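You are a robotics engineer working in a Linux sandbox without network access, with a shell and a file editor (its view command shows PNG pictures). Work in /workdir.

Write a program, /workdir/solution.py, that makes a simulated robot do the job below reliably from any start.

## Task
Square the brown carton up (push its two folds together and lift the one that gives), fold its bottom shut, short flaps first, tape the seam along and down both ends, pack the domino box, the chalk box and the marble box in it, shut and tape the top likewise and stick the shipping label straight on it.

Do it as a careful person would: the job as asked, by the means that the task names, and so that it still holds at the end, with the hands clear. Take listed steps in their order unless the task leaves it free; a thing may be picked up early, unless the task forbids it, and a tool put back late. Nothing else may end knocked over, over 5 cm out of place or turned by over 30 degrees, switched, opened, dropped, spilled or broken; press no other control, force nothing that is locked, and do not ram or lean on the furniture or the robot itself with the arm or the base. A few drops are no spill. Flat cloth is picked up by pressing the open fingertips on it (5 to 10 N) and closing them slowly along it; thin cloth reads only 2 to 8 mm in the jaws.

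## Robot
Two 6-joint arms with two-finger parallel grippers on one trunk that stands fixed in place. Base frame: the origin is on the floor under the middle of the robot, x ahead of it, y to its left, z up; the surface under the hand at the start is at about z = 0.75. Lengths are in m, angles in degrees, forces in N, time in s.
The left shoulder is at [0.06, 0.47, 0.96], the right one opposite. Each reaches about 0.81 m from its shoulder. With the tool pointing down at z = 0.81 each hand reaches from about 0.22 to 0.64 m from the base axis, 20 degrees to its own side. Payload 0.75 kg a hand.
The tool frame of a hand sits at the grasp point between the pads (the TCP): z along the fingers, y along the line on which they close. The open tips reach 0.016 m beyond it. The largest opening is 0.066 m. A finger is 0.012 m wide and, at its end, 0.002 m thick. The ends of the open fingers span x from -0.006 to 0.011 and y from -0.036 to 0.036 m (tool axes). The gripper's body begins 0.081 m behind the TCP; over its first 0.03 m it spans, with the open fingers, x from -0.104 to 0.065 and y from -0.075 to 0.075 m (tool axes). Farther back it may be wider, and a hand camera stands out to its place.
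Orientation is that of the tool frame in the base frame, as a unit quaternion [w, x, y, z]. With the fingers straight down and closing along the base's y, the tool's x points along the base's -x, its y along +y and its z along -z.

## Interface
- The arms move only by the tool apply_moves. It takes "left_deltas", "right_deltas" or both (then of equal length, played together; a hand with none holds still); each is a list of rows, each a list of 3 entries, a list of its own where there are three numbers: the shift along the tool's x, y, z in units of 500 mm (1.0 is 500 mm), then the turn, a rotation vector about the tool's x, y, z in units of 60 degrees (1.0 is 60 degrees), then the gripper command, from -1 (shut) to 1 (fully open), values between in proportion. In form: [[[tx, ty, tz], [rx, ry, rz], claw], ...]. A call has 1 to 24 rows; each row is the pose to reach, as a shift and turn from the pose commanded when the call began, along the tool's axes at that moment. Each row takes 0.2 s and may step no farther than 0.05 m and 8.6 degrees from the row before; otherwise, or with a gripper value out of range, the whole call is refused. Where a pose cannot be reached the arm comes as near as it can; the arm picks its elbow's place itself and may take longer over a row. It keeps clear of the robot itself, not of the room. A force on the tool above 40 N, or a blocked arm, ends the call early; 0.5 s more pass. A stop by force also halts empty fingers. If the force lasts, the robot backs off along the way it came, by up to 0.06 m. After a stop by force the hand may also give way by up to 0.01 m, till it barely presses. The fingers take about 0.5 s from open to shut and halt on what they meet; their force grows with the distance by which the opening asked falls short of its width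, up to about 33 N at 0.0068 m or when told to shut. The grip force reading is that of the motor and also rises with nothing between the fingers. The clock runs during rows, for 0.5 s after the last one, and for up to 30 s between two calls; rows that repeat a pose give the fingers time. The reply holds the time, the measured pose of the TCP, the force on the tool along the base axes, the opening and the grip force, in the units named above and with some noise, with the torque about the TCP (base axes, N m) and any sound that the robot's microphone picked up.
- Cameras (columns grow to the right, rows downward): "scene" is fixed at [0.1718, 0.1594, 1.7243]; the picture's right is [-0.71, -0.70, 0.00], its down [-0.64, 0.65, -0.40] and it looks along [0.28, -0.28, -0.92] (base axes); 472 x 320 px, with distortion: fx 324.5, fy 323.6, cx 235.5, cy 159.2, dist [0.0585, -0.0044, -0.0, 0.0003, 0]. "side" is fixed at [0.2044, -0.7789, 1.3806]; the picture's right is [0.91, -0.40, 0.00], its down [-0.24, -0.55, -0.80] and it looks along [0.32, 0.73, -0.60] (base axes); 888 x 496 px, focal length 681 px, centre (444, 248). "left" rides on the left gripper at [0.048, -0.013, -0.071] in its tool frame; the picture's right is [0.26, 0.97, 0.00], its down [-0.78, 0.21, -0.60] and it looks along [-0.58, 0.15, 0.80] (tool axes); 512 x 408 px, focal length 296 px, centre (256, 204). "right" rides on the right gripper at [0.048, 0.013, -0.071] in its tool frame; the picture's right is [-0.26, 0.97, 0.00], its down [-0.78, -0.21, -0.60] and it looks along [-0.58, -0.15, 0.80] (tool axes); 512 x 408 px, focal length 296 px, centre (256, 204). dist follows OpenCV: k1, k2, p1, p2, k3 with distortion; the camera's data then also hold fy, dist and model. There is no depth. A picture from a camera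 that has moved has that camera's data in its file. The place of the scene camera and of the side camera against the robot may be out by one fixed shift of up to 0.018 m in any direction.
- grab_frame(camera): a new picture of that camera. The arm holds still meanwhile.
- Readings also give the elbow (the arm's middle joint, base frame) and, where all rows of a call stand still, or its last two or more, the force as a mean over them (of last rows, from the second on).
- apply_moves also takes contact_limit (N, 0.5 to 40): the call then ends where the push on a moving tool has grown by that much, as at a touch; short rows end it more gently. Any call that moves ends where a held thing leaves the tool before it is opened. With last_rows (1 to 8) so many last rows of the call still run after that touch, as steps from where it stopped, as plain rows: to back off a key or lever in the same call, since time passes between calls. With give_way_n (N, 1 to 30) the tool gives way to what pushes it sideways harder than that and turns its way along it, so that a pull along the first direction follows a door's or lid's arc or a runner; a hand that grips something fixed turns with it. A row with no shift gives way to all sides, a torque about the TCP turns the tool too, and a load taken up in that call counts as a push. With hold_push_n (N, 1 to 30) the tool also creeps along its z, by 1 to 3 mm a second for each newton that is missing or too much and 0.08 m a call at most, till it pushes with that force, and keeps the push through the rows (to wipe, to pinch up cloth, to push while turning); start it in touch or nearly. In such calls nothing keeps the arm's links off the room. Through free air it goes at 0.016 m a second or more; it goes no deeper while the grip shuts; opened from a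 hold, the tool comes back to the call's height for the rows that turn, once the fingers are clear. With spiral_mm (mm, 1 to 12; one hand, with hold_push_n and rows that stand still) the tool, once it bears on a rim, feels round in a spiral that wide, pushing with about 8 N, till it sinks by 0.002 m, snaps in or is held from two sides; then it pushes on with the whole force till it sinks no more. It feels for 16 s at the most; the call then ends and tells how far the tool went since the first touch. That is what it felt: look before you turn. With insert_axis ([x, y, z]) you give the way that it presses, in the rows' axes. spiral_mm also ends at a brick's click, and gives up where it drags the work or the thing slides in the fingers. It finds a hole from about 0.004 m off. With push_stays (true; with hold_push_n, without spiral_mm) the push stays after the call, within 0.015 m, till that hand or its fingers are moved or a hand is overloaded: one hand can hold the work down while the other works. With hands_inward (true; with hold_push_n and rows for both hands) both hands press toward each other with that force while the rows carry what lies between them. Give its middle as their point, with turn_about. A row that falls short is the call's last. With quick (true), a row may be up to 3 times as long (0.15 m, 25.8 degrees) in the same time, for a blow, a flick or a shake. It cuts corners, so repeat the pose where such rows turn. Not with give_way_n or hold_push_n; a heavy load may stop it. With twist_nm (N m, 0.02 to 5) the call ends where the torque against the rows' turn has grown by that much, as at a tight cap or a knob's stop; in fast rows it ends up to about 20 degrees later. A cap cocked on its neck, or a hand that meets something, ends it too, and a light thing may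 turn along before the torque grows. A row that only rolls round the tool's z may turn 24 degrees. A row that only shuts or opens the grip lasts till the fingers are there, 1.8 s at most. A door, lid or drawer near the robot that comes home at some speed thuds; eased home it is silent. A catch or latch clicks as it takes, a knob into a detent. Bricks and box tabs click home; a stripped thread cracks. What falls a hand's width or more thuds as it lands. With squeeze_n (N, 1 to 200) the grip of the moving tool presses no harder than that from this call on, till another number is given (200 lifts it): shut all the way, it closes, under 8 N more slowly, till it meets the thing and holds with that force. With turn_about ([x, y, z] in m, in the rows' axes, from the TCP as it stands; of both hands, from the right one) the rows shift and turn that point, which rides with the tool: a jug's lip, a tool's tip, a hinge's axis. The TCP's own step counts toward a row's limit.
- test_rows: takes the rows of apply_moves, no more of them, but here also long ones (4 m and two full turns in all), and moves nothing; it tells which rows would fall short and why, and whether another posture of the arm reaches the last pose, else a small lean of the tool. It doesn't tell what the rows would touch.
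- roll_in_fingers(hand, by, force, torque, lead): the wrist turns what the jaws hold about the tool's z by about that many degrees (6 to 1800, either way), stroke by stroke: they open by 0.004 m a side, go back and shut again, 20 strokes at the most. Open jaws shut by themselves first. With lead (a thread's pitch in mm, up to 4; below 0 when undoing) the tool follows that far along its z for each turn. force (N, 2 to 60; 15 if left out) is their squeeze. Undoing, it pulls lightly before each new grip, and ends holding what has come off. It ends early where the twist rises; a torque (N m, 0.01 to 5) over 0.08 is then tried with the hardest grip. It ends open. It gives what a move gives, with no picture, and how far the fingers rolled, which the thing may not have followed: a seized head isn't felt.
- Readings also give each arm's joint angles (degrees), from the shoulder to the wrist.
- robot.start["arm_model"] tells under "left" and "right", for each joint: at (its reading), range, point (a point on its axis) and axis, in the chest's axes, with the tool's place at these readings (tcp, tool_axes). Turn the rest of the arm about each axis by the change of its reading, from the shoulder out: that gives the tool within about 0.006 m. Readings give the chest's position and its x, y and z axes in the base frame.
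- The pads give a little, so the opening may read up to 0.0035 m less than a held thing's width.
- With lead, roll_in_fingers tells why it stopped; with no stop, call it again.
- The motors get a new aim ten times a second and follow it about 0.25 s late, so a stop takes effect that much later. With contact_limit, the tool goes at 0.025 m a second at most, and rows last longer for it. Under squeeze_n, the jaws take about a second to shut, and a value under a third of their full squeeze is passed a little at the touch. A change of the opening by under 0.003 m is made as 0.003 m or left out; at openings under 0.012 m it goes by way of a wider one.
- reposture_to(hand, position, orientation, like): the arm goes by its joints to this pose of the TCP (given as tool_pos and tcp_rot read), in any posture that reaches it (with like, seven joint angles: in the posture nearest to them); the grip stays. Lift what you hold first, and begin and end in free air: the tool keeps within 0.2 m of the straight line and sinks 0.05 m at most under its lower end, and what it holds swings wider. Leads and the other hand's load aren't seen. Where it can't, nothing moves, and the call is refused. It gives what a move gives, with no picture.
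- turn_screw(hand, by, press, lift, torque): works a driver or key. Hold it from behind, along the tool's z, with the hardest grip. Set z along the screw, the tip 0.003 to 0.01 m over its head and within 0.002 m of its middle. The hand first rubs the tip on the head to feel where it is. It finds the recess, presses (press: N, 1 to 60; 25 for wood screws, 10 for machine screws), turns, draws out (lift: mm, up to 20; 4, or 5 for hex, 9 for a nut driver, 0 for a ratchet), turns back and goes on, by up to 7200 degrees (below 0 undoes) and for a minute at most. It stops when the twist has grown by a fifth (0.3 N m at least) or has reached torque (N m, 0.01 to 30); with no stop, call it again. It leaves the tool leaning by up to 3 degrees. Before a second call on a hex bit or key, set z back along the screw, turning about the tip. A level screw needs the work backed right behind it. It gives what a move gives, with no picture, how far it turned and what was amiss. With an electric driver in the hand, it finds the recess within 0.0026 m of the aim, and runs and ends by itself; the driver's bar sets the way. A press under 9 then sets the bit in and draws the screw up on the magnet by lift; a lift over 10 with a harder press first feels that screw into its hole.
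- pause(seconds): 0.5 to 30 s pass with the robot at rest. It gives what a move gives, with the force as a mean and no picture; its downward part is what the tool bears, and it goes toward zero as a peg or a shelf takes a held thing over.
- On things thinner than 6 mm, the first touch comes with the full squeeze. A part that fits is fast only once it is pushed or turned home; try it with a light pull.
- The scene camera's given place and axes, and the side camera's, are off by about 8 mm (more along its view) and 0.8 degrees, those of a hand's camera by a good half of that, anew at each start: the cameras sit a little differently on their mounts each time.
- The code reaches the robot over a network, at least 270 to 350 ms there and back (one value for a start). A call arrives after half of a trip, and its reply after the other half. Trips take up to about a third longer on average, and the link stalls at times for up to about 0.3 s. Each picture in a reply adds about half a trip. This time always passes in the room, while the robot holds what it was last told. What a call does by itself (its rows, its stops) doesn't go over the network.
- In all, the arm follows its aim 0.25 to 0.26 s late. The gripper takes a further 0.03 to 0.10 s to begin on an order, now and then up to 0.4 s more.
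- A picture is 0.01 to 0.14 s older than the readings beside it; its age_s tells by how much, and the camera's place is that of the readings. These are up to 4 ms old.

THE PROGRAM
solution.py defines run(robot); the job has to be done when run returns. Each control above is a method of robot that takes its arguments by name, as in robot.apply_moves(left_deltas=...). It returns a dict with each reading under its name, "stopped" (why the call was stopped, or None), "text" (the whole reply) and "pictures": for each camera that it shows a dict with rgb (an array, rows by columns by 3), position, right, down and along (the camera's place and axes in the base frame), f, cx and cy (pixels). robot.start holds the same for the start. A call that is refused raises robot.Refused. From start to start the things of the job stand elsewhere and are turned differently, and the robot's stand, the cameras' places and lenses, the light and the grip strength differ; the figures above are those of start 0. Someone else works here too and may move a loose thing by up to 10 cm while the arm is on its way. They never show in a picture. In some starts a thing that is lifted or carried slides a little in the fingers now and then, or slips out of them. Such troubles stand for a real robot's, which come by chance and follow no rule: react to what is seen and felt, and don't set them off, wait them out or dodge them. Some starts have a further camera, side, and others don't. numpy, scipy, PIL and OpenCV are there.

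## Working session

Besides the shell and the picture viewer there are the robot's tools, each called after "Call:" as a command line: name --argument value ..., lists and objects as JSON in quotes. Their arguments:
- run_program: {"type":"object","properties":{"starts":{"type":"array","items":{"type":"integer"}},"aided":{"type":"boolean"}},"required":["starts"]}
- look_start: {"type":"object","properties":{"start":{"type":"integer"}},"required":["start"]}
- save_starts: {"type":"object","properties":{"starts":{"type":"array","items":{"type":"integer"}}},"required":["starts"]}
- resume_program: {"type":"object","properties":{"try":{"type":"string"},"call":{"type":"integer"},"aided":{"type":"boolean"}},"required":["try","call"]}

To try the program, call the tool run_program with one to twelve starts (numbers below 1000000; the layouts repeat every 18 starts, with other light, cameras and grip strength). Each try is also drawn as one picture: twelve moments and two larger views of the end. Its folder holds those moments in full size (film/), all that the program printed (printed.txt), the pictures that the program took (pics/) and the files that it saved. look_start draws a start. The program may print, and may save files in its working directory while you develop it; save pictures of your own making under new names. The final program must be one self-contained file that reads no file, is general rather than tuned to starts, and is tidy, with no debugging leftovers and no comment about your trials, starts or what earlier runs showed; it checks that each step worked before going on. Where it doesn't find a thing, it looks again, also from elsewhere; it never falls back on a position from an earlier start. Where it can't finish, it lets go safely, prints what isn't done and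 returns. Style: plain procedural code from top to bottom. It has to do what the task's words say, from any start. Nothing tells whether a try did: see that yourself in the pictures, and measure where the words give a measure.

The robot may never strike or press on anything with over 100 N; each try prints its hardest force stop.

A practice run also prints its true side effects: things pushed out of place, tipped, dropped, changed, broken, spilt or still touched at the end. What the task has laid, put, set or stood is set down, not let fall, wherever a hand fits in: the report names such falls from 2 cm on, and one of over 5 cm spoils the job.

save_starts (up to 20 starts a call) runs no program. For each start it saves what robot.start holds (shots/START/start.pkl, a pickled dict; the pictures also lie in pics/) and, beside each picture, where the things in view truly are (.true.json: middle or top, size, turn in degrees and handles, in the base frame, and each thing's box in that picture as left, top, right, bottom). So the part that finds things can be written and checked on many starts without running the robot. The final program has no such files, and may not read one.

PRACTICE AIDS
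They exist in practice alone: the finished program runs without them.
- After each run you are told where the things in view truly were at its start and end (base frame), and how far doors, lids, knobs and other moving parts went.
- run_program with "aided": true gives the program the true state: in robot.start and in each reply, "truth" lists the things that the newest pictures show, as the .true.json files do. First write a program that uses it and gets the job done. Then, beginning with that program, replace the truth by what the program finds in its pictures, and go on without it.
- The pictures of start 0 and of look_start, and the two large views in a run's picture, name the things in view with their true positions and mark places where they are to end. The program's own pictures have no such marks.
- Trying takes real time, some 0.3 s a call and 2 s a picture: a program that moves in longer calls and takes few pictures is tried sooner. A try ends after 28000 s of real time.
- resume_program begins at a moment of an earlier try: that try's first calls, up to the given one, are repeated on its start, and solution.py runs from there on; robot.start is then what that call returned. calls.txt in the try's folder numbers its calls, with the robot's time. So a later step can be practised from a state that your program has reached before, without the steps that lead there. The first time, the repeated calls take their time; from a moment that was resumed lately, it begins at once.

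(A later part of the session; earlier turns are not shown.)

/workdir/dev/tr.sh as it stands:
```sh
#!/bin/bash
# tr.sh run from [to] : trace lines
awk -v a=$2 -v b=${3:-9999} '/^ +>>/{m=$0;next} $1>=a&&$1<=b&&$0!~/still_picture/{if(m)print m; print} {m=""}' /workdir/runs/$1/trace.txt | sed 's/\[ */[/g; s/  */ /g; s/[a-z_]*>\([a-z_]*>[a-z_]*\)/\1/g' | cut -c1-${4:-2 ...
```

Call:
run_program --starts '[9,13,17,5]' --aided true

```text
start 9: the program ran to its end; ended at 1320 s after 599 calls; force stops 0; side effects: none; picture: runs/084_start9/film.png
truly, at the start (base frame, m): brown carton middle [0.416, -0.11, 0.752], turned -106.0 degrees; domino box middle [0.249, 0.155, 0.773], turned -93.0 degrees; brown carton inside top [0.373, -0.097, 0.829], turned -106.0 degrees; chalk box middle [0.339, 0.13, 0.77], turned -86.0 degrees; marble box middle [0.344, 0.24, 0.778], turned -82.0 degrees; shipping label middle [0.464, 0.155, 0.831], turned -90.0 degrees; brown carton front bottom flap middle [0.33, -0.086, 0.752], turned to 0.1 degrees (shut 90.0, open 0.0); brown carton left bottom flap middle [0.344, -0.053, 0.758], turned to 0.0 degrees (shut 90.0, open 0.0); black packing board middle [0.364, 0.19, 0.753], turned -90.0 degrees; brown carton back bottom flap middle [0.29, -0.23, 0.761], turned to 0.0 degrees (shut 90.0, open 0.0); label feeder middle [0.49, 0.155, 0.793], turned -90.0 degrees; brown carton left wall middle [0.425, -0.076, 0.759], turned to 2.0 degrees (shut 90.0, open 0.0); brown carton right bottom flap middle [0.284, -0.265, 0.755], turned to 0.0 degrees (shut 90.0, open 0.0); brown carton back wall middle [0.375, -0.254, 0.761], turned to 178.0 degrees (shut 90.0, open 0.0); brown carton right wall middle [0.366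, -0.288, 0.755], turned to 2.0 degrees (shut 90.0, open 0.0); brown carton left top flap middle [0.507, -0.099, 0.759], turned to 0.0 degrees (shut 90.0, open 0.0)
truly, at the end (base frame, m): brown carton middle [0.356, -0.235, 0.802], turned 153.0 degrees; brown carton inside top [0.392, -0.167, 0.758], turned 153.0 degrees; chalk box middle [0.36, -0.149, 0.805], turned -28.0 degrees; marble box middle [0.455, -0.202, 0.78], turned 62.0 degrees; shipping label middle [0.403, -0.139, 0.855], turned -116.0 degrees; brown carton front top flap middle [0.374, -0.201, 0.853], turned to 90.2 degrees (shut 90.0, open 0.0); red tape gun middle [0.379, -0.469, 0.785], turned 15.0 degrees; brown carton right top flap middle [0.325, -0.131, 0.849], turned to 89.9 degrees (shut 90.0, open 0.0); brown carton left top flap middle [0.455, -0.2, 0.849], turned to 89.9 degrees (shut 90.0, open 0.0); green side board middle [0.364, -0.49, 0.753], turned -90.0 degrees; brown carton back top flap middle [0.405, -0.13, 0.853], turned to 90.2 degrees (shut 90.0, open 0.0); brown carton front bottom flap middle [0.374, -0.201, 0.752], turned to 90.0 degrees (shut 90.0, open 0.0); black packing board middle [0.364, 0.19, 0.753], turned -90.0 degrees; brown carton right wall middle [0.29, -0.114, 0.802], turned to 88.3 degrees (shut 90.0, open 0.0); brown carton left wall middle [0.489, -0.217, 0.802], turned to 88.3 degrees (shut 90.0, open 0.0); brown carton right bottom flap middle [0.325, -0.131, 0.755], turned to 89.7 degrees (shut 90.0, open 0.0)
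truly, parts that move: brown carton front bottom flap turns from 90 (shut) to 0 (open) degrees: 0.1 at the start, -1.3 to 90.3 on the way, 90 at the end; brown carton left bottom flap turns from 90 (shut) to 0 (open) degrees: 0 at the start, 0 to 101.7 on the way, 89.7 at the end; brown carton back bottom flap turns from 90 (shut) to 0 (open) degrees: 0 at the start, -1.8 to 90.3 on the way, 90 at the end; brown carton left wall turns from 90 (shut) to 0 (open) degrees: 2 at the start, 2 to 135 on the way, 88.3 at the end; brown carton right bottom flap turns from 90 (shut) to 0 (open) degrees: 0 at the start, 0 to 107 on the way, 89.7 at the end; brown carton back wall turns from 90 (shut) to 0 (open) degrees: 178 at the start, 45 to 178 on the way, 91.7 at the end; brown carton right wall turns from 90 (shut) to 0 (open) degrees: 2 at the start, 2 to 135 on the way, 88.3 at the end; brown carton left top flap turns from 90 (shut) to 0 (open) degrees: 0 at the start, 0 to 103.9 on the way, 89.9 at the end
The carton is packed, taped and labelled.

start 13: the program ran to its end; ended at 528 s after 274 calls; force stops 5, the hardest at 52 N; side effects: none; picture: runs/084_start13/film.png
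truly, at the start (base frame, m): brown carton middle [0.401, -0.146, 0.752], turned -75.0 degrees; domino box middle [0.317, 0.08, 0.773], turned -92.0 degrees; brown carton inside top [0.358, -0.157, 0.828], turned -75.0 degrees; chalk box middle [0.407, 0.057, 0.77], turned -85.0 degrees; marble box middle [0.409, 0.168, 0.778], turned -81.0 degrees; shipping label middle [0.532, 0.086, 0.831], turned -89.0 degrees; black packing board middle [0.431, 0.118, 0.753], turned -89.0 degrees; label feeder middle [0.558, 0.086, 0.793], turned -89.0 degrees; brown carton left bottom flap middle [0.31, -0.133, 0.758], turned to 0.0 degrees (shut 90.0, open 0.0); brown carton front bottom flap middle [0.315, -0.168, 0.752], turned to 0.0 degrees (shut 90.0, open 0.0); brown carton left wall middle [0.392, -0.112, 0.758], turned to 2.0 degrees (shut 90.0, open 0.0); brown carton back bottom flap middle [0.352, -0.313, 0.761], turned to 0.0 degrees (shut 90.0, open 0.0); brown carton left top flap middle [0.474, -0.091, 0.758], turned to 0.0 degrees (shut 90.0, open 0.0); brown carton back wall middle [0.438, -0.291, 0.761], turned to 178.0 degrees (shut 90.0, open 0.0); brown carton right bottom flap middle [0.365, -0.346, 0.754], turned to -0.0 degrees (shut 90.0, open 0.0); brown carton front top flap middle [0.487, -0.124, 0.752], turned to 0.0 degrees (shut 90.0, open 0.0)
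truly, at the end (base frame, m): brown carton middle [0.389, -0.117, 0.752], turned -87.0 degrees; domino box middle [0.317, 0.08, 0.773], turned -92.0 degrees; brown carton inside top [0.345, -0.119, 0.828], turned -87.0 degrees; chalk box middle [0.407, 0.058, 0.77], turned -85.0 degrees; marble box middle [0.409, 0.168, 0.778], turned -81.0 degrees; shipping label middle [0.532, 0.086, 0.831], turned -89.0 degrees; brown carton right bottom flap middle [0.311, -0.264, 0.82], turned to 0.0 degrees (shut 90.0, open 0.0); brown carton back bottom flap middle [0.303, -0.185, 0.891], turned to 0.4 degrees (shut 90.0, open 0.0); brown carton right wall middle [0.396, -0.26, 0.821], turned to 64.5 degrees (shut 90.0, open 0.0); brown carton back wall middle [0.392, -0.181, 0.891], turned to 115.5 degrees (shut 90.0, open 0.0); brown carton right top flap middle [0.48, -0.257, 0.82], turned to -0.0 degrees (shut 90.0, open 0.0); brown carton back top flap middle [0.481, -0.177, 0.891], turned to 0.2 degrees (shut 90.0, open 0.0); red tape gun middle [0.426, -0.594, 0.785], turned 12.0 degrees; brown carton front bottom flap middle [0.301, -0.121, 0.752], turned to 0.2 degrees (shut 90.0, open 0.0); green side board middle [0.428, -0.608, 0.753], turned -88.0 degrees; brown carton left bottom flap middle [0.301, -0.041, 0.822], turned to 0.1 degrees (shut 90.0, open 0.0)
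truly, parts that move: brown carton left bottom flap turns from 90 (shut) to 0 (open) degrees: 0 at the start, 0 to 0.1 on the way, 0.1 at the end; brown carton front bottom flap turns from 90 (shut) to 0 (open) degrees: 0 at the start, 0 to 0.3 on the way, 0.2 at the end; brown carton left wall turns from 90 (shut) to 0 (open) degrees: 2 at the start, 2 to 116.9 on the way, 64.5 at the end; brown carton back bottom flap turns from 90 (shut) to 0 (open) degrees: 0 at the start, 0 to 0.5 on the way, 0.4 at the end; brown carton left top flap turns from 90 (shut) to 0 (open) degrees: 0 at the start, 0 to 0.1 on the way, 0 at the end; brown carton back wall turns from 90 (shut) to 0 (open) degrees: 178 at the start, 63.1 to 178 on the way, 115.5 at the end; brown carton right bottom flap turns from 90 (shut) to 0 (open) degrees: -0 at the start, -0.1 to -0 on the way, 0 at the end; brown carton front top flap turns from 90 (shut) to 0 (open) degrees: 0 at the start, 0 to 0.3 on the way, 0.3 at the end
FAILED Failed('the right arm has no room or no reach') [('close_bottom', 2159), ('stand_on_flaps', 1467), ('stand_carton', 1457), ('carry_carton', 1436), ('reach_for', 1165), ('choose', 649)] 269
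Not done: shutting and taping the bottom; packing the boxes; shutting and taping the top; sticking the label on. Reason: the right arm has no room or no reach.

start 17: the program ran to its end; ended at 1419 s after 644 calls; force stops 0; side effects: none; picture: runs/084_start17/film.png
truly, at the start (base frame, m): brown carton middle [0.336, -0.197, 0.752], turned -83.0 degrees; domino box middle [0.254, 0.068, 0.773], turned -89.0 degrees; brown carton inside top [0.292, -0.203, 0.828], turned -83.0 degrees; chalk box middle [0.345, 0.048, 0.77], turned -82.0 degrees; marble box middle [0.343, 0.159, 0.778], turned -78.0 degrees; shipping label middle [0.468, 0.081, 0.831], turned -86.0 degrees; black packing board middle [0.366, 0.11, 0.753], turned -86.0 degrees; label feeder middle [0.494, 0.083, 0.793], turned -86.0 degrees; brown carton left top flap middle [0.416, -0.152, 0.758], turned to 0.0 degrees (shut 90.0, open 0.0); brown carton left wall middle [0.332, -0.162, 0.758], turned to 2.0 degrees (shut 90.0, open 0.0); brown carton left bottom flap middle [0.247, -0.173, 0.758], turned to 0.0 degrees (shut 90.0, open 0.0); brown carton front bottom flap middle [0.248, -0.208, 0.752], turned to 0.0 degrees (shut 90.0, open 0.0); brown carton front top flap middle [0.424, -0.186, 0.752], turned to 0.0 degrees (shut 90.0, open 0.0); brown carton back wall middle [0.354, -0.346, 0.761], turned to 178.0 degrees (shut 90.0, open 0.0); brown carton back bottom flap middle [0.266, -0.357, 0.761], turned to 0.0 degrees (shut 90.0, open 0.0); brown carton back top flap middle [0.443, -0.335, 0.761], turned to 0.0 degrees (shut 90.0, open 0.0)
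truly, at the end (base frame, m): brown carton middle [0.372, -0.233, 0.802], turned 158.0 degrees; domino box middle [0.371, -0.147, 0.774], turned 158.0 degrees; brown carton inside top [0.401, -0.162, 0.758], turned 158.0 degrees; chalk box middle [0.369, -0.148, 0.805], turned 157.0 degrees; marble box middle [0.468, -0.192, 0.78], turned 157.0 degrees; shipping label middle [0.409, -0.135, 0.855], turned -111.0 degrees; brown carton front top flap middle [0.387, -0.198, 0.853], turned to 90.3 degrees (shut 90.0, open 0.0); brown carton right top flap middle [0.332, -0.133, 0.849], turned to 90.0 degrees (shut 90.0, open 0.0); brown carton left top flap middle [0.468, -0.19, 0.849], turned to 90.0 degrees (shut 90.0, open 0.0); brown carton back top flap middle [0.413, -0.125, 0.853], turned to 90.3 degrees (shut 90.0, open 0.0); red tape gun middle [0.382, -0.567, 0.785], turned 16.0 degrees; brown carton right wall middle [0.296, -0.119, 0.802], turned to 88.8 degrees (shut 90.0, open 0.0); brown carton front bottom flap middle [0.387, -0.198, 0.752], turned to 90.0 degrees (shut 90.0, open 0.0); brown carton left wall middle [0.503, -0.204, 0.802], turned to 88.8 degrees (shut 90.0, open 0.0); green side board middle [0.364, -0.59, 0.753], turned -90.0 degrees; brown carton right bottom flap middle [0.332, -0.133, 0.755], turned to 89.7 degrees (shut 90.0, open 0.0)
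truly, parts that move: brown carton left top flap turns from 90 (shut) to 0 (open) degrees: 0 at the start, -0.1 to 104 on the way, 90 at the end; brown carton left wall turns from 90 (shut) to 0 (open) degrees: 2 at the start, 2 to 135 on the way, 88.8 at the end; brown carton left bottom flap turns from 90 (shut) to 0 (open) degrees: 0 at the start, 0 to 107.5 on the way, 89.7 at the end; brown carton front bottom flap turns from 90 (shut) to 0 (open) degrees: 0 at the start, -1.5 to 90.3 on the way, 90 at the end; brown carton front top flap turns from 90 (shut) to 0 (open) degrees: 0 at the start, -65.5 to 90.3 on the way, 90.3 at the end; brown carton back wall turns from 90 (shut) to 0 (open) degrees: 178 at the start, 45 to 178 on the way, 91.2 at the end; brown carton back bottom flap turns from 90 (shut) to 0 (open) degrees: 0 at the start, -1.5 to 90.3 on the way, 90 at the end; brown carton back top flap turns from 90 (shut) to 0 (open) degrees: 0 at the start, -56.9 to 90.3 on the way, 90.3 at the end
The carton is packed, taped and labelled.

start 5: the program ran to its end; ended at 204 s after 100 calls; force stops 0; side effects: none; picture: runs/084_start5/film.png
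truly, at the start (base frame, m): brown carton middle [0.494, -0.171, 0.752], turned -60.0 degrees; domino box middle [0.432, 0.07, 0.773], turned -87.0 degrees; brown carton inside top [0.455, -0.193, 0.828], turned -60.0 degrees; chalk box middle [0.524, 0.055, 0.77], turned -80.0 degrees; marble box middle [0.517, 0.164, 0.778], turned -76.0 degrees; shipping label middle [0.645, 0.093, 0.831], turned -84.0 degrees; brown carton front bottom flap middle [0.417, -0.215, 0.752], turned to 0.0 degrees (shut 90.0, open 0.0); brown carton left bottom flap middle [0.403, -0.183, 0.758], turned to 0.0 degrees (shut 90.0, open 0.0); brown carton back bottom flap middle [0.492, -0.345, 0.761], turned to 0.0 degrees (shut 90.0, open 0.0); brown carton left wall middle [0.477, -0.14, 0.758], turned to 2.0 degrees (shut 90.0, open 0.0); brown carton right bottom flap middle [0.513, -0.374, 0.754], turned to -0.0 degrees (shut 90.0, open 0.0); brown carton back wall middle [0.569, -0.301, 0.761], turned to 178.0 degrees (shut 90.0, open 0.0); brown carton left top flap middle [0.55, -0.098, 0.758], turned to 0.0 degrees (shut 90.0, open 0.0); brown carton front top flap middle [0.571, -0.127, 0.752], turned to 0.0 degrees (shut 90.0, open 0.0); black packing board middle [0.542, 0.117, 0.753], turned -84.0 degrees; brown carton back top flap middle [0.646, -0.256, 0.761], turned to 0.0 degrees (shut 90.0, open 0.0)
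truly, at the end (base frame, m): brown carton middle [0.424, -0.151, 0.752], turned -94.0 degrees; domino box middle [0.432, 0.07, 0.773], turned -87.0 degrees; brown carton inside top [0.379, -0.148, 0.828], turned -94.0 degrees; chalk box middle [0.524, 0.055, 0.77], turned -80.0 degrees; marble box middle [0.517, 0.164, 0.778], turned -76.0 degrees; shipping label middle [0.645, 0.093, 0.831], turned -84.0 degrees; brown carton back bottom flap middle [0.326, -0.269, 0.839], turned to 0.1 degrees (shut 90.0, open 0.0); brown carton right bottom flap middle [0.326, -0.318, 0.794], turned to -0.0 degrees (shut 90.0, open 0.0); brown carton back wall middle [0.415, -0.275, 0.839], turned to 146.0 degrees (shut 90.0, open 0.0); brown carton right wall middle [0.411, -0.324, 0.794], turned to 34.0 degrees (shut 90.0, open 0.0); brown carton back top flap middle [0.503, -0.282, 0.839], turned to 0.0 degrees (shut 90.0, open 0.0); brown carton right top flap middle [0.496, -0.33, 0.794], turned to -0.0 degrees (shut 90.0, open 0.0); brown carton front bottom flap middle [0.335, -0.145, 0.752], turned to 0.1 degrees (shut 90.0, open 0.0); brown carton left bottom flap middle [0.343, -0.096, 0.797], turned to -0.0 degrees (shut 90.0, open 0.0); brown carton left wall middle [0.427, -0.103, 0.797], turned to 34.0 degrees (shut 90.0, open 0.0); brown carton front top flap middle [0.512, -0.158, 0.752], turned to 0.1 degrees (shut 90.0, open 0.0)
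truly, parts that move: brown carton front bottom flap turns from 90 (shut) to 0 (open) degrees: 0 at the start, 0 to 0.1 on the way, 0.1 at the end; brown carton left bottom flap turns from 90 (shut) to 0 (open) degrees: 0 at the start, 0 to 0 on the way, -0 at the end; brown carton back bottom flap turns from 90 (shut) to 0 (open) degrees: 0 at the start, 0 to 0.1 on the way, 0.1 at the end; brown carton left wall turns from 90 (shut) to 0 (open) degrees: 2 at the start, 2 to 85.8 on the way, 34 at the end; brown carton right bottom flap turns from 90 (shut) to 0 (open) degrees: -0 at the start, -0 to -0 on the way, -0 at the end; brown carton back wall turns from 90 (shut) to 0 (open) degrees: 178 at the start, 94.2 to 178 on the way, 146 at the end; brown carton left top flap turns from 90 (shut) to 0 (open) degrees: 0 at the start, 0 to 0 on the way, -0 at the end; brown carton front top flap turns from 90 (shut) to 0 (open) degrees: 0 at the start, 0 to 0.1 on the way, 0.1 at the end
FAILED Failed('the carton was not seen where it should be') [('square_up', 1373), ('see_carton', 1135)] 97
Not done: squaring the carton up; shutting and taping the bottom; packing the boxes; shutting and taping the top; sticking the label on. Reason: the carton was not seen where it should be.
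```

```bash
cd /workdir; for s in 9 17; do echo == $s; cut -c1-200 runs/084_start$s/log.txt; done
```

```text
== 9
38 survey [ 396 -186  757] [74  0 90  2  0  0  0  0] C[ 395 -182  757] y74.3 up[ 0  0 90] th2 
52 slide_flat [ 0.37  -0.166  0.757 90.   ] [ 370 -160  757] [90  0 90  2  0  0  0  0] C[ 372 -157  756] y89.5 up[ 0  0 90] th2 
71 folds_give (True, (0.02, 16, 0))
78 open_carton [ 420 -203  828] [90  0 90 76  0  0  0  0] C[ 418 -222  827] y-89.9 up[ 0  0 90] th79 
93 overbend [ 416 -201  830] [91  0 90 90  0  0  0  0] C[ 415 -200  829] y88.7 up[ 0  0 90] th92 
99 square_up [ 417 -201  829] [89  0 90 92  0  0  0  0] C[ 415 -200  829] y88.7 up[ 0  0 90] th92 
116 stand_carton [ 387 -154  878] [-22   0   0  95   1  -1   1   0] C[ 388 -156  876] y-22.9 up[  0 -90   0] th85 
116 stand_on_flaps [ 387 -154  878] [-22   0   0  95   1  -1   1   0] C[ 388 -156  876] y-22.9 up[  0 -90   0] th85 
124 fold_short_flaps [ 387 -154  878] [-22   0   0  95  90  90   1   0] C[ 379 -156  876] y-24.1 up[  0 -90   0] th88 lbo=102 rbo=107
158 fold_long_flaps [ 387 -154  878] [-22   0   0  95  90  90  90  90] C[ 381 -157  876] y-23.6 up[  0 -90   0] th88 babo=90 fbo=90 ft=2 lbo=90 rbo=90
174 take_gun [ 387 -158  873] [-24   0   0  95  90  90  90  90] C[ 382 -156  876] y-23.7 up[  0 -90   0] th88 babo=90 fbo=90 lbo=90 rbo=90
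177 see_gun [184.3  34.5  -1.7] piv -0.4  G piv-1 inp-0 tool[188  34  -6] carton[-156   25  130]
180 start_tape True  G piv-1 inp-4 tool[191  21  -4] carton[-125   -1   43]
213 put_gun_back [ 387 -158  873] [-24   0   0  95  90  90  90  90] C[ 386 -158  876] y-23.0 up[  0 -90   0] th88 babo=90 fbo=90 lbo=90 rbo=90
223 tape_shown [80, 82, 81]
226 tape_shown [33, 32, 32]
226 tape_shown [51, 52, 52, 49, 47, 47, 43, 43, 45, 46, 48, 50, 54, 54, 51, 50, 49, 49, 51, 52, 57]
226 taped True
226 close_end [ 391 -161  879] [-23   0   0  95  90  90  90  90] C[ 386 -158  876] y-23.0 up[  0 -90   0] th88 babo=90 fbo=90 lbo=90 rbo=90
259 still_there carton
270 still_there carton
281 still_there carton
295 stand_carton [ 396 -266  806] [ 3  0  0 89  1  3  2  1] C[ 395 -265  802] y2.9 up[ 0 90  0] th88 babo=90 rbo=90
295 turn_over [ 396 -266  806] [ 3  0  0 89  1  3  2  1] C[ 395 -265  802] y2.9 up[ 0 90  0] th88 babo=90 rbo=90
318 set_box ('left', 'domino box')
339 set_box ('right', 'domino box')
354 set_box ('left', 'chalk box')
373 set_box ('right', 'chalk box')
389 set_box ('left', 'marble box')
409 set_box ('right', 'marble box')
419 still_there marble box
419 pack [ 396 -262  804] [  1   0   0  89   1   3 -27 -33] C[ 393 -261  802] y1.8 up[ 0 90  0] th88 babo=90 bat=-27 fbo=90 ft=-31 lbo=90
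434 stand_carton [ 397 -158  805] [-22   0   0  88   0   2 -26 -33] C[ 396 -157  802] y-22.0 up[ 0 90  0] th88 bat=-27 fbo=90 ft=-31 rbo=90
442 fold_short_flaps [ 397 -158  805] [-22   0   0  88  90  90 -26 -33] C[ 395 -156  802] y-22.1 up[ 0 90  0] th88 babo=90 bat=-27 fbo=90 ft=-31 lbo=90 lt=103 rbo=90 rt=103
477 fold_long_flaps [ 397 -158  805] [-22   0   0  88  90  90  90  90] C[ 390 -166  802] y-27.4 up[ 0 90  0] th88 babo=90 bat=90 fbo=90 ft=90 lt=90 rbo=90 rt=90
493 take_gun [ 390 -166  801] [-27   0   0  88  90  90  90  90] C[ 389 -166  802] y-27.4 up[ 0 90  0] th88 babo=90 bat=90 fbo=90 ft=90 lt=90 rbo=90 rt=90
496 see_gun [183.7  34.5  -5.3] piv -1.5  G piv-2 inp-0 tool[188  34  -9] carton[-153   20  132]
499 start_tape True  G piv-1 inp-7 tool[192  13  -4] carton[-125    0   40]
532 put_gun_back [ 390 -166  801] [-27   0   0  88  90  90  90  90] C[ 389 -166  802] y-27.3 up[ 0 90  0] th88 fbo=90 ft=90 lbo=90 lt=90 rt=90
541 tape_shown [79, 80, 81]
544 tape_shown [52, 51, 48]
544 tape_shown [52, 50, 48, 48, 48, 46, 47, 46, 47, 46, 47, 50, 52, 52, 51, 49, 56, 60, 64, 63, 67]
544 taped True
544 close_end [ 389 -167  804] [-27   0   0  88  90  90  90  90] C[ 390 -166  802] y-27.3 up[ 0 90  0] th88 bat=90 ft=90 lbo=90 lt=90 rbo=90 rt=90
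559 see_label (array([ 0.0034,  0.0035, -1.779 ]), (array([ -9.,  30., 133.]), -117.0, 28, [0.911, 0.958], 'C[ 390 -165  802] y-27.3 up[ 0'))
596 see_label (array([-0.0004, -0.0026,  1.9688]), (array([ 0., 30., 53.]), -116.0, 0, [0.855, 0.855], 'C[ 389 -166  802] y-27.3 up[ 0'))
== 17
38 survey [ 341 -273  755] [97  0 90  2  0  0  0  0] C[ 345 -271  756] y-83.0 up[ 0  0 90] th2 
52 slide_flat [ 0.37  -0.253  0.755 90.   ] [ 370 -247  755] [90  0 90  2  0  0  0  0] C[ 376 -247  756] y89.9 up[ 0  0 90] th2 
71 folds_give (True, (0.02, 16, 0))
78 open_carton [ 390 -272  825] [90  0 90 76  0  0  0  0] C[ 392 -290  827] y89.5 up[ 0  0 90] th78 
93 overbend [ 386 -271  828] [90  0 90 90  0  0  0  0] C[ 392 -271  829] y89.0 up[ 0  0 90] th92 
99 square_up [ 384 -268  827] [89  0 90 90  0  0  0  0] C[ 392 -271  829] y89.0 up[ 0  0 90] th92 
117 stand_carton [ 387 -159  878] [-22   0   0  94   1  -1  -2   3] C[ 394 -157  876] y-22.3 up[  0 -90   0] th85 
117 stand_on_flaps [ 387 -159  878] [-22   0   0  94   1  -1  -2   3] C[ 394 -157  876] y-22.3 up[  0 -90   0] th85 
127 fold_short_flaps [ 387 -159  878] [-22   0   0  94  90  90  -2   3] C[ 392 -156  876] y-23.2 up[  0 -90   0] th89 lbo=103 rbo=102
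161 fold_long_flaps [ 387 -159  878] [-22   0   0  94  90  90  90  90] C[ 391 -159  876] y-23.7 up[  0 -90   0] th89 babo=90 fbo=90 lbo=90 rbo=90
177 take_gun [ 387 -159  873] [-24   0   0  94  90  90  90  90] C[ 392 -158  876] y-23.8 up[  0 -90   0] th89 babo=90 fbo=90 lbo=90 rbo=90
180 see_gun [183.   34.5 -17.4] piv -4.1  G piv-4 inp-0 tool[182  28 -17] carton[-155    8  132]
183 start_tape True  G piv-4 inp-4 tool[185  14 -15] carton[-124   -1   45]
216 put_gun_back [ 387 -159  873] [-24   0   0  94  90  90  90  90] C[ 393 -158  876] y-23.6 up[  0 -90   0] th89 fbo=90 rbo=90
225 tape_shown [76, 77, 81]
228 tape_shown [50, 54, 55]
228 tape_shown [60, 60, 61, 62, 60, 62, 50, 49, 52, 53, 47, 54, 30, 0, -1, -2, -1, -2, -1, 1, 1]
228 taped False
247 take_gun [ 392 -157  876] [-24   0   0  94  90  90  90  90] C[ 395 -153  876] y-23.5 up[  0 -90   0] th89 babo=90 bat=5 fbo=90 ft=-3 lbo=90 rbo=90
250 see_gun [183.   34.5 -17.3] piv -4.1  G piv-5 inp-1 tool[182  27 -18] carton[-158    6  135]
253 start_tape True  G piv-4 inp-5 tool[184  14 -15] carton[-127   -1   49]
286 put_gun_back [ 392 -157  876] [-24   0   0  94  90  90  90  90] C[ 399 -160  876] y-22.4 up[  0 -90   0] th89 fbo=90 rbo=90
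295 tape_shown [80, 72, 75]
298 tape_shown [53, 52, 56]
298 tape_shown [61, 59, 60, 61, 62, 61, 51, 49, 49, 48, 49, 47, 47, 50, 51, 53, 56, 57, 57, 60, 60]
298 taped True
298 close_end [ 398 -161  876] [-23   0   0  94  90  90  90  90] C[ 399 -160  876] y-22.4 up[  0 -90   0] th89 babo=90 fbo=90 lbo=90 rbo=90
337 stand_carton [ 396 -267  801] [ 4  0  0 88  3 -1  1 -2] C[ 403 -268  802] y3.6 up[ 0 90  0] th89 babo=90 fbo=90 rbo=90
337 turn_over [ 396 -267  801] [ 4  0  0 88  3 -1  1 -2] C[ 403 -268  802] y3.6 up[ 0 90  0] th89 babo=90 fbo=90 rbo=90
360 set_box ('left', 'domino box')
379 set_box ('right', 'domino box')
395 set_box ('left', 'chalk box')
414 set_box ('right', 'chalk box')
429 set_box ('left', 'marble box')
449 set_box ('right', 'marble box')
453 pack [ 395 -268  801] [  2   0   0  88   3  -1 -26 -33] C[ 402 -268  802] y2.9 up[ 0 90  0] th89 babo=90 bat=-27 fbo=90 ft=-32 lbo=90
469 stand_carton [ 396 -162  802] [-22   0   0  88  -1   1 -27 -33] C[ 401 -162  802] y-21.7 up[ 0 90  0] th89 bat=-27 fbo=90 ft=-32 rbo=90
477 fold_short_flaps [ 396 -162  802] [-22   0   0  88  90  90 -27 -33] C[ 400 -162  802] y-22.0 up[ 0 90  0] th89 babo=90 bat=-27 fbo=90 ft=-32 lbo=90 lt=104 rbo=90 rt=103
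512 fold_long_flaps [ 396 -162  802] [-22   0   0  88  90  90  90  90] C[ 400 -162  802] y-22.3 up[ 0 90  0] th89 babo=90 bat=90 fbo=90 ft=90 lt=90 rbo=90 rt=90
525 still_there gun
537 take_gun [ 394 -162  799] [-22   0   0  88  90  90  90  90] C[ 400 -161  802] y-22.3 up[ 0 90  0] th89 babo=90 bat=90 fbo=90 ft=90 lt=90 rbo=90 rt=90
540 see_gun [183.5  34.5 -15.7] piv -4.1  G piv-5 inp-0 tool[183  28 -17] carton[-153   10  130]
543 start_tape True  G piv-3 inp-6 tool[186  10 -14] carton[-126   -1   43]
572 put_gun_back [ 394 -162  799] [-22   0   0  88  90  90  90  90] C[ 400 -161  802] y-22.2 up[ 0 90  0] th89 fbo=90 ft=90 lbo=90 lt=90
581 tape_shown [80, 81, 80]
584 tape_shown [60, 58, 59]
584 tape_shown [58, 59, 60, 62, 61, 60, 49, 47, 47, 46, 48, 49, 51, 52, 52, 56, 57, 59, 59, 61, 62]
584 taped True
584 close_end [ 393 -161  801] [-22   0   0  88  90  90  90  90] C[ 400 -161  802] y-22.2 up[ 0 90  0] th89 bat=90 ft=90 lbo=90 lt=90 rbo=90 rt=90
603 see_label (array([ 0.002 ,  0.0044, -2.3157]), (array([ -5.,  33., 128.]), -113.0, 29, [0.906, 0.954], 'C[ 400 -161  802] y-22.3 up[ 0'))
642 see_label (array([-0.0027, -0.0043,  1.7255]), (array([ 2., 28., 53.]), -111.0, 0, [0.854, 0.855], 'C[ 400 -162  802] y-22.3 up[ 0'))
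```

View /workdir/runs/084_start9/film.png

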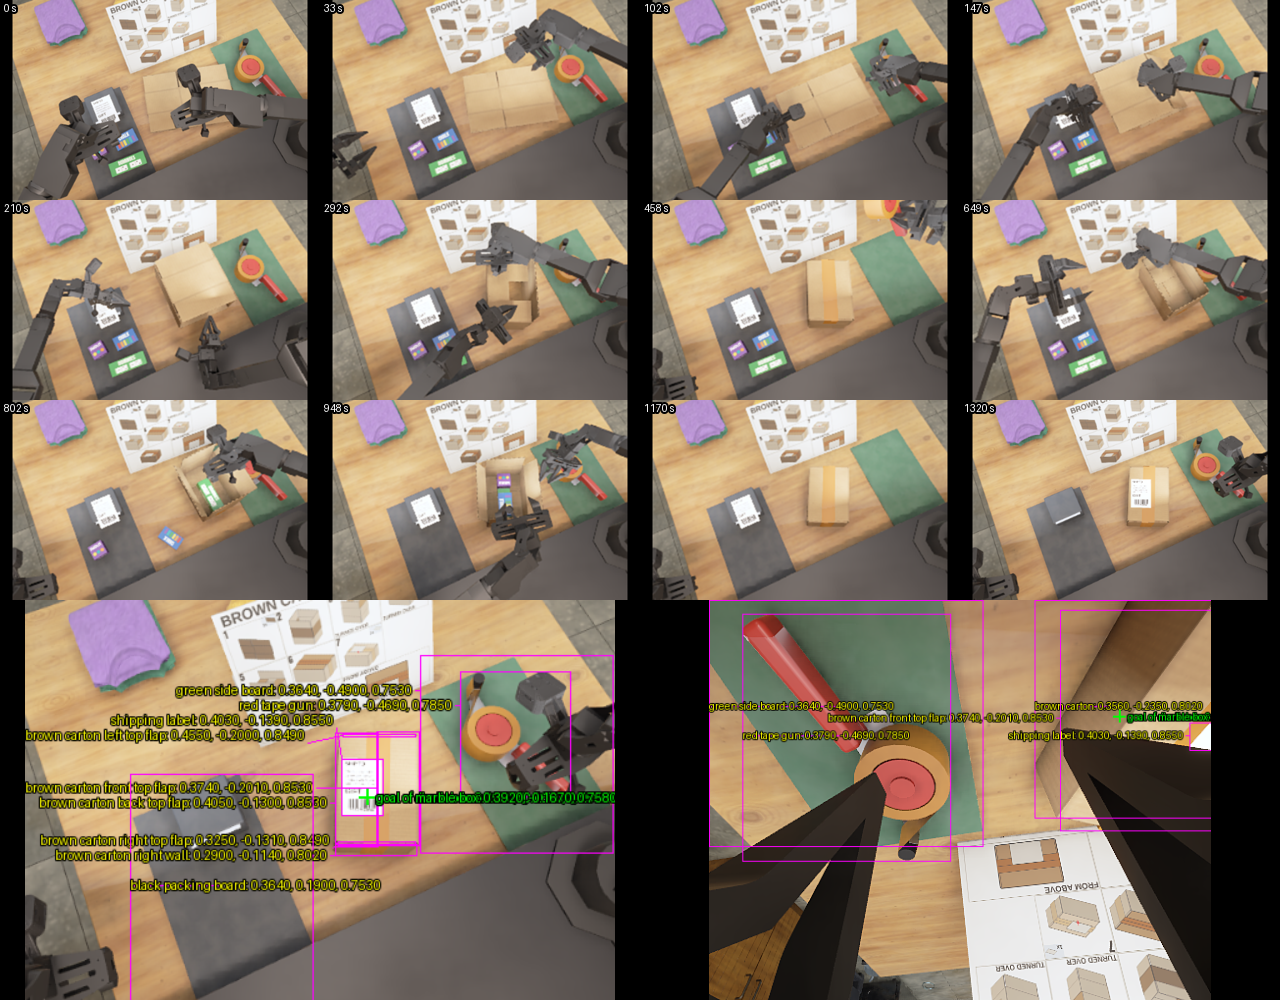

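```bash
cd /workdir && cut -c1-200 runs/084_start13/log.txt; bash dev/tr.sh 084_start13 39 125 190 | grep -v "look>travel" | cut -c1-230
```

```text
38 survey [ 419 -215  756] [105   0  90   2   0   0   0   0] C[ 420 -218  756] y-75.5 up[ 0  0 90] th2 
57 folds_give (False, (0.035, 16, 0))
60 open_carton [ 414 -217  756] [105   0  90   2   0   0   0   0] C[ 426 -237  756] y-72.0 up[ 0  0 90] th2 
85 folds_give (False, (0, 16, 0))
88 open_carton [ 421 -236  756] [108   0  90   2   0   0   0   0] C[ 432 -261  756] y-72.5 up[ 0  0 90] th2 
113 folds_give (False, (0.02, 17, 12))
116 open_carton [ 427 -261  756] [107   0  90   2   0   0   0   0] C[ 435 -276  756] y-72.4 up[ 0  0 90] th2 
136 slide_flat [ 0.395 -0.243  0.756 90.   ] [ 395 -237  756] [90  0 90  2  0  0  0  0] C[ 404 -237  756] y-89.5 up[ 0  0 90] th2 
155 folds_give (True, (0.02, 16, 0))
162 open_carton [ 390 -267  826] [90  0 90 76  0  0  0  0] C[ 396 -270  822] y-89.5 up[ 0  0 90] th65 
181 still_there carton
195 still_there carton
207 folds_give (False, (0, 18, 24))
210 open_carton [ 394 -270  827] [93  0 90 62  0  0  0  0] C[ 395 -267  822] y-88.4 up[ 0  0 90] th65 
229 overbend [ 390 -234  828] [92  0 90 90  0  0  0  0] C[ 391 -149  821] y-87.6 up[ 0  0 90] th64 
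235 square_up [ 391 -182  817] [94  0 90 94  0  0  0  0] C[ 391 -149  821] y-87.5 up[ 0  0 90] th64 
252 still_there carton
39 t=78 g>square_upg>open_cartoncome_to_folds>travel L [334 -32 837] e[0 2 0] F[-5 8 0] g0.0 | C[420 -219 756] y-75.5 up[0 0 90] th2 
40 t=81 g>square_upg>open_cartoncome_to_folds>travel R [440 -422 840] e[1 0 1] F[-6 -2 1] g30.1 | C[420 -219 756] y-75.5 up[0 0 90] th2 
45 t=86 g>square_upg>open_carton>come_to_folds L [329 -35 778] e[-1 1 0] F[1 -2 2] g0.0 R [435 -423 783] e[2 1 2] F[1 0 2] g30.1 | C[420 -219 756] y-75.5 up[0 0 90] th2 
46 t=88 g>square_upg>open_carton>come_to_folds L [328 -34 769] e[-2 2 2] F[-6 11 16] g0.0 R [434 -424 769] e[1 1 0] F[1 1 2] g30.1 | C[420 -219 756] y-75.5 up[0 0 90] th2 
47 t=91 g>square_upg>open_cartong>folds_give L [330 -37 769] e[0 -1 2] F[-6 12 11] g0.0 R [428 -410 773] e[0 -4 0] F[5 -4 -4] g30.1 | C[417 -214 756] y-73.2 up[0 0 90] th2 
48 t=92 g>square_upg>open_cartong>folds_give L [330 -37 769] e[0 -1 2] F[-5 11 12] g0.0 R [429 -409 777] e[1 -3 1] F[8 -6 -4] g30.1 | C[418 -213 758] y-73.1 up[-1 0 89] th2 
49 t=94 g>square_upg>open_cartong>folds_give L [330 -37 769] e[0 -1 2] F[-4 14 15] g0.0 R [429 -408 782] e[1 -3 1] F[9 -12 -5] g30.1 | C[418 -213 761] y-73.1 up[-1 0 89] th2 
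50 t=95 g>square_upg>open_cartong>folds_give L [330 -37 769] e[0 -2 2] F[-5 16 16] g0.0 R [428 -408 785] e[0 -4 1] F[6 -16 -4] g30.1 | C[417 -213 762] y-73.1 up[-2 0 88] th2 
51 t=96 g>square_upg>open_cartong>folds_give L [331 -37 769] e[1 -2 3] F[-6 20 15] g0.0 R [429 -408 788] e[1 -4 2] F[5 -21 -3] g30.4 | C[418 -213 764] y-73.1 up[-3 0 87] th2 
 > ['stopped in row 2 (left hand): the force on the tool passed its limit at 45 N (the readings are from after the stop); the commanded pose is now the measured one'] [[61, 50, 69, 5, 48, -1
52 t=98 g>square_upg>open_cartong>folds_give L [332 -39 770] e[2 -3 3] F[4 -5 1] g0.0 R [431 -409 789] e[3 -4 3] F[1 0 -1] g30.1 | C[420 -215 756] y-73.1 up[0 0 90] th2 
53 t=99 g>square_upg>open_cartong>folds_givesync>reposture | C[420 -215 756] y-73.1 up[0 0 90] th2 
54 t=100 g>square_upg>open_cartong>folds_givesync>reposture | C[420 -215 756] y-73.1 up[0 0 90] th2 
55 t=102 g>square_upg>open_cartong>folds_give L [333 -53 785] e[3 -19 19] F[4 -8 -3] g0.0 R [425 -385 787] e[-3 19 1] F[0 -1 1] g30.1 | C[423 -224 756] y-71.8 up[0 0 90] th2 
56 t=104 g>square_upg>open_cartong>folds_give L [332 -55 781] e[2 -20 14] F[-4 9 2] g0.0 R [423 -386 785] e[-5 18 -2] F[2 0 2] g30.1 | C[423 -224 756] y-71.8 up[0 0 90] th2 
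57 t=106 g>square_upg>open_cartong>folds_give L [330 -50 776] e[0 -14 9] F[-1 1 1] g0.0 R [421 -382 803] e[-6 19 -2] F[-2 -2 -4] g30.1 | C[423 -224 756] y-71.8 up[0 0 90] th2 
58 t=108 g>square_upg>open_carton>leave_folds L [330 -42 769] e[0 -7 2] F[7 -15 8] g0.0 R [429 -399 777] e[1 6 6] F[-4 3 16] g29.7 | C[424 -225 758] y-71.4 up[2 0 88] th2 
59 t=109 g>square_upg>open_carton>leave_folds L [330 -29 775] e[2 -1 3] F[5 -8 -4] g0.0 R [430 -411 777] e[0 3 1] F[0 2 0] g30.1 | C[427 -236 757] y-71.9 up[2 0 88] th2 
60 t=110 g>square_upg>open_carton>leave_folds L [332 -36 840] e[2 0 3] F[-1 1 -3] g0.0 R [433 -423 839] e[1 1 1] F[-1 0 -4] g30.1 | C[426 -237 756] y-72.0 up[0 0 90] th2 
67 t=124 g>square_upg>open_cartoncome_to_folds>travel L [364 -44 836] e[0 1 0] F[-6 9 0] g0.0 | C[426 -237 756] y-72.0 up[0 0 90] th2 
68 t=127 g>square_upg>open_cartoncome_to_folds>travel R [488 -427 840] e[0 1 1] F[-6 -1 1] g30.1 | C[427 -237 756] y-72.0 up[0 0 90] th2 
73 t=133 g>square_upg>open_carton>come_to_folds L [359 -47 776] e[-1 1 -3] F[1 -1 3] g0.0 R [486 -431 782] e[1 0 1] F[2 0 2] g30.1 | C[426 -237 756] y-72.0 up[0 0 90] th2 
74 t=135 g>square_upg>open_carton>come_to_folds L [358 -47 769] e[-2 1 2] F[-3 8 17] g0.0 R [485 -431 769] e[1 0 1] F[0 0 5] g29.7 | C[426 -237 756] y-72.0 up[0 0 90] th2 
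75 t=137 g>square_upg>open_cartong>folds_give L [359 -49 769] e[0 0 2] F[-6 11 11] g0.0 R [480 -414 774] e[2 -2 1] F[7 -3 -4] g30.1 | C[424 -233 756] y-71.8 up[0 0 90] th2 
76 t=138 g>square_upg>open_cartong>folds_give L [361 -50 769] e[1 -1 2] F[-7 15 10] g0.0 R [479 -416 778] e[1 -3 2] F[8 -8 -4] g30.1 | C[423 -234 758] y-71.9 up[-1 0 89] th2 
77 t=140 g>square_upg>open_cartong>folds_give L [361 -50 769] e[1 -1 2] F[-7 18 12] g0.0 R [479 -416 783] e[1 -4 1] F[10 -12 -3] g30.1 | C[423 -234 761] y-71.9 up[-1 0 89] th2 
78 t=141 g>square_upg>open_cartong>folds_give L [361 -50 769] e[1 -1 2] F[-11 23 11] g0.0 R [478 -416 786] e[0 -4 2] F[7 -16 -4] g30.1 | C[423 -234 762] y-72.0 up[-2 0 88] th2 
79 t=142 g>square_upg>open_cartong>folds_give L [361 -50 769] e[1 -1 2] F[-12 28 13] g0.0 R [478 -416 788] e[0 -4 1] F[5 -20 -3] g30.1 | C[423 -234 763] y-72.0 up[-2 0 88] th2 
 > ['stopped in row 2 (left hand): the force on the tool passed its limit at 40 N (the readings are from after the stop); the commanded pose is now the measured one'] [[59, 55, 58, 4, 53, -1
80 t=144 g>square_upg>open_cartong>folds_give L [363 -52 769] e[3 -3 2] F[4 -7 5] g0.7 R [479 -418 788] e[1 -6 1] F[3 0 0] g30.1 | C[425 -236 756] y-72.4 up[0 0 90] th2 
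81 t=145 g>square_upg>open_cartong>folds_givesync>reposture | C[425 -236 756] y-72.4 up[0 0 90] th2 
82 t=146 g>square_upg>open_cartong>folds_givesync>reposture | C[425 -236 756] y-72.4 up[0 0 90] th2 
83 t=148 g>square_upg>open_cartong>folds_give L [363 -65 785] e[3 -18 19] F[6 -9 -2] g0.0 R [471 -389 785] e[-7 23 -2] F[0 0 0] g30.1 | C[427 -244 756] y-71.2 up[0 0 90] th2 
84 t=150 g>square_upg>open_cartong>folds_give L [360 -67 780] e[0 -19 14] F[-2 4 1] g0.0 R [472 -388 785] e[-6 24 -2] F[-1 0 -2] g30.1 | C[427 -244 756] y-71.2 up[0 0 90] th2 
85 t=152 g>square_upg>open_cartong>folds_give L [360 -62 775] e[0 -14 8] F[-2 1 1] g0.0 R [470 -386 801] e[-7 22 -3] F[-2 -1 -4] g30.1 | C[427 -244 756] y-71.2 up[0 0 90] th2 
86 t=154 g>square_upg>open_carton>leave_folds L [359 -55 769] e[-1 -6 2] F[6 -12 9] g0.0 R [480 -405 777] e[2 8 7] F[-4 3 15] g30.1 | C[429 -247 757] y-70.7 up[2 0 88] th2 
87 t=155 g>square_upg>open_carton>leave_folds L [359 -42 774] e[2 -1 3] F[6 -10 -3] g0.0 R [482 -417 778] e[1 3 2] F[0 2 2] g30.1 | C[431 -259 757] y-70.7 up[2 0 88] th2 
88 t=156 g>square_upg>open_carton>leave_folds L [362 -49 840] e[2 0 4] F[0 -1 -2] g0.0 R [484 -430 840] e[-1 1 1] F[-2 0 -3] g30.1 | C[432 -261 756] y-72.5 up[0 0 90] th2 
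95 t=170 g>square_upg>open_cartoncome_to_folds>travel L [347 -75 835] e[-1 1 -2] F[-4 11 1] g0.0 | C[432 -261 756] y-72.5 up[0 0 90] th2 
96 t=173 g>square_upg>open_cartoncome_to_folds>travel R [472 -458 840] e[-1 0 1] F[-7 -1 0] g30.1 | C[432 -261 756] y-72.5 up[0 0 90] th2 
101 t=179 g>square_upg>open_carton>come_to_folds L [346 -76 774] e[-1 3 -4] F[-1 3 1] g0.0 R [469 -462 781] e[2 0 0] F[3 0 2] g30.1 | C[432 -261 756] y-72.5 up[0 0 90] th2 
102 t=181 g>square_upg>open_carton>come_to_folds L [346 -78 769] e[-1 1 3] F[-8 16 16] g0.0 R [470 -463 769] e[2 -1 0] F[2 1 6] g29.7 | C[432 -261 756] y-72.5 up[0 0 90] th2 
103 t=184 g>square_upg>open_cartong>folds_give L [347 -78 769] e[0 0 3] F[-3 4 14] g0.0 R [463 -446 774] e[1 -2 2] F[6 -2 -5] g30.1 | C[430 -257 756] y-72.5 up[0 0 90] th2 
104 t=185 g>square_upg>open_cartong>folds_give L [348 -79 769] e[1 -1 3] F[-10 24 13] g0.0 R [462 -447 777] e[0 -3 1] F[8 -9 -5] g30.1 | C[430 -258 758] y-72.6 up[0 0 90] th2 
105 t=187 g>square_upg>open_cartong>folds_give L [348 -80 769] e[2 -1 3] F[-4 11 16] g0.0 R [462 -447 782] e[0 -4 1] F[9 -12 -4] g30.1 | C[429 -258 760] y-72.7 up[-1 0 89] th2 
106 t=188 g>square_upg>open_cartong>folds_give L [349 -80 769] e[2 -2 3] F[-6 16 9] g0.0 R [461 -448 786] e[-1 -5 2] F[8 -16 -4] g30.1 | C[429 -258 762] y-73.0 up[-2 0 88] th2 
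107 t=189 g>square_upg>open_cartong>folds_give L [349 -81 769] e[2 -2 3] F[-2 13 8] g0.0 R [461 -448 788] e[-1 -5 2] F[8 -21 -2] g30.1 | C[429 -259 763] y-73.1 up[0 0 90] th7 
 > ['stopped in row 2 (left hand): the force on the tool passed its limit at 40 N (the readings are from after the stop); the commanded pose is now the measured one'] [[65, 58, 53, -12, 53, 
108 t=191 g>square_upg>open_cartong>folds_give L [349 -82 770] e[3 -2 3] F[3 -8 2] g0.0 R [462 -448 788] e[0 -5 2] F[-3 -1 0] g30.1 | C[430 -260 756] y-72.7 up[0 0 90] th2 
109 t=192 g>square_upg>open_cartong>folds_givesync>reposture | C[431 -260 756] y-72.6 up[0 0 90] th2 
110 t=193 g>square_upg>open_cartong>folds_givesync>reposture | C[431 -260 756] y-72.6 up[0 0 90] th2 
111 t=195 g>square_upg>open_cartong>folds_give L [347 -95 785] e[1 -18 19] F[5 -12 -4] g0.0 R [458 -420 786] e[-4 22 -1] F[-2 -1 0] g30.1 | C[432 -264 756] y-71.9 up[0 0 90] th2 
112 t=196 g>square_upg>open_cartong>folds_give L [345 -96 780] e[-2 -17 14] F[-5 11 1] g0.0 R [458 -421 786] e[-4 21 -1] F[-2 -1 2] g30.1 | C[432 -264 756] y-71.9 up[0 0 90] th2 
113 t=199 g>square_upg>open_cartong>folds_give L [345 -90 774] e[-2 -12 8] F[-4 8 2] g0.0 R [455 -419 802] e[-6 20 -2] F[0 -1 -4] g30.1 | C[432 -264 756] y-71.9 up[0 0 90] th2 
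114 t=200 g>square_upg>open_carton>leave_folds L [344 -85 769] e[-2 -6 3] F[4 -14 9] g0.0 R [465 -437 777] e[2 7 6] F[-6 3 16] g30.1 | C[433 -267 757] y-71.3 up[2 0 88] th2 
115 t=202 g>square_upg>open_carton>leave_folds L [345 -72 775] e[1 -1 3] F[5 -11 -3] g0.0 R [465 -451 778] e[1 1 2] F[-4 1 0] g30.1 | C[435 -276 757] y-71.8 up[2 0 88] th2 
116 t=203 g>square_upg>open_carton>leave_folds L [347 -78 840] e[1 1 4] F[-1 2 -3] g0.0 R [468 -461 839] e[0 1 0] F[-1 0 -5] g30.1 | C[435 -276 756] y-72.4 up[0 0 90] th2 
123 t=216 g>square_upg>open_cartong>slide_flatcome_to_folds>travel L [372 -84 835] e[-1 0 -1] F[-7 10 0] g0.0 | C[435 -276 756] y-72.4 up[0 0 90] th2 
124 t=220 g>square_upg>open_cartong>slide_flatcome_to_folds>travel R [496 -468 839] e[0 -1 1] F[-8 0 1] g30.1 | C[435 -276 756] y-72.4 up[0 0 90] th2 
```

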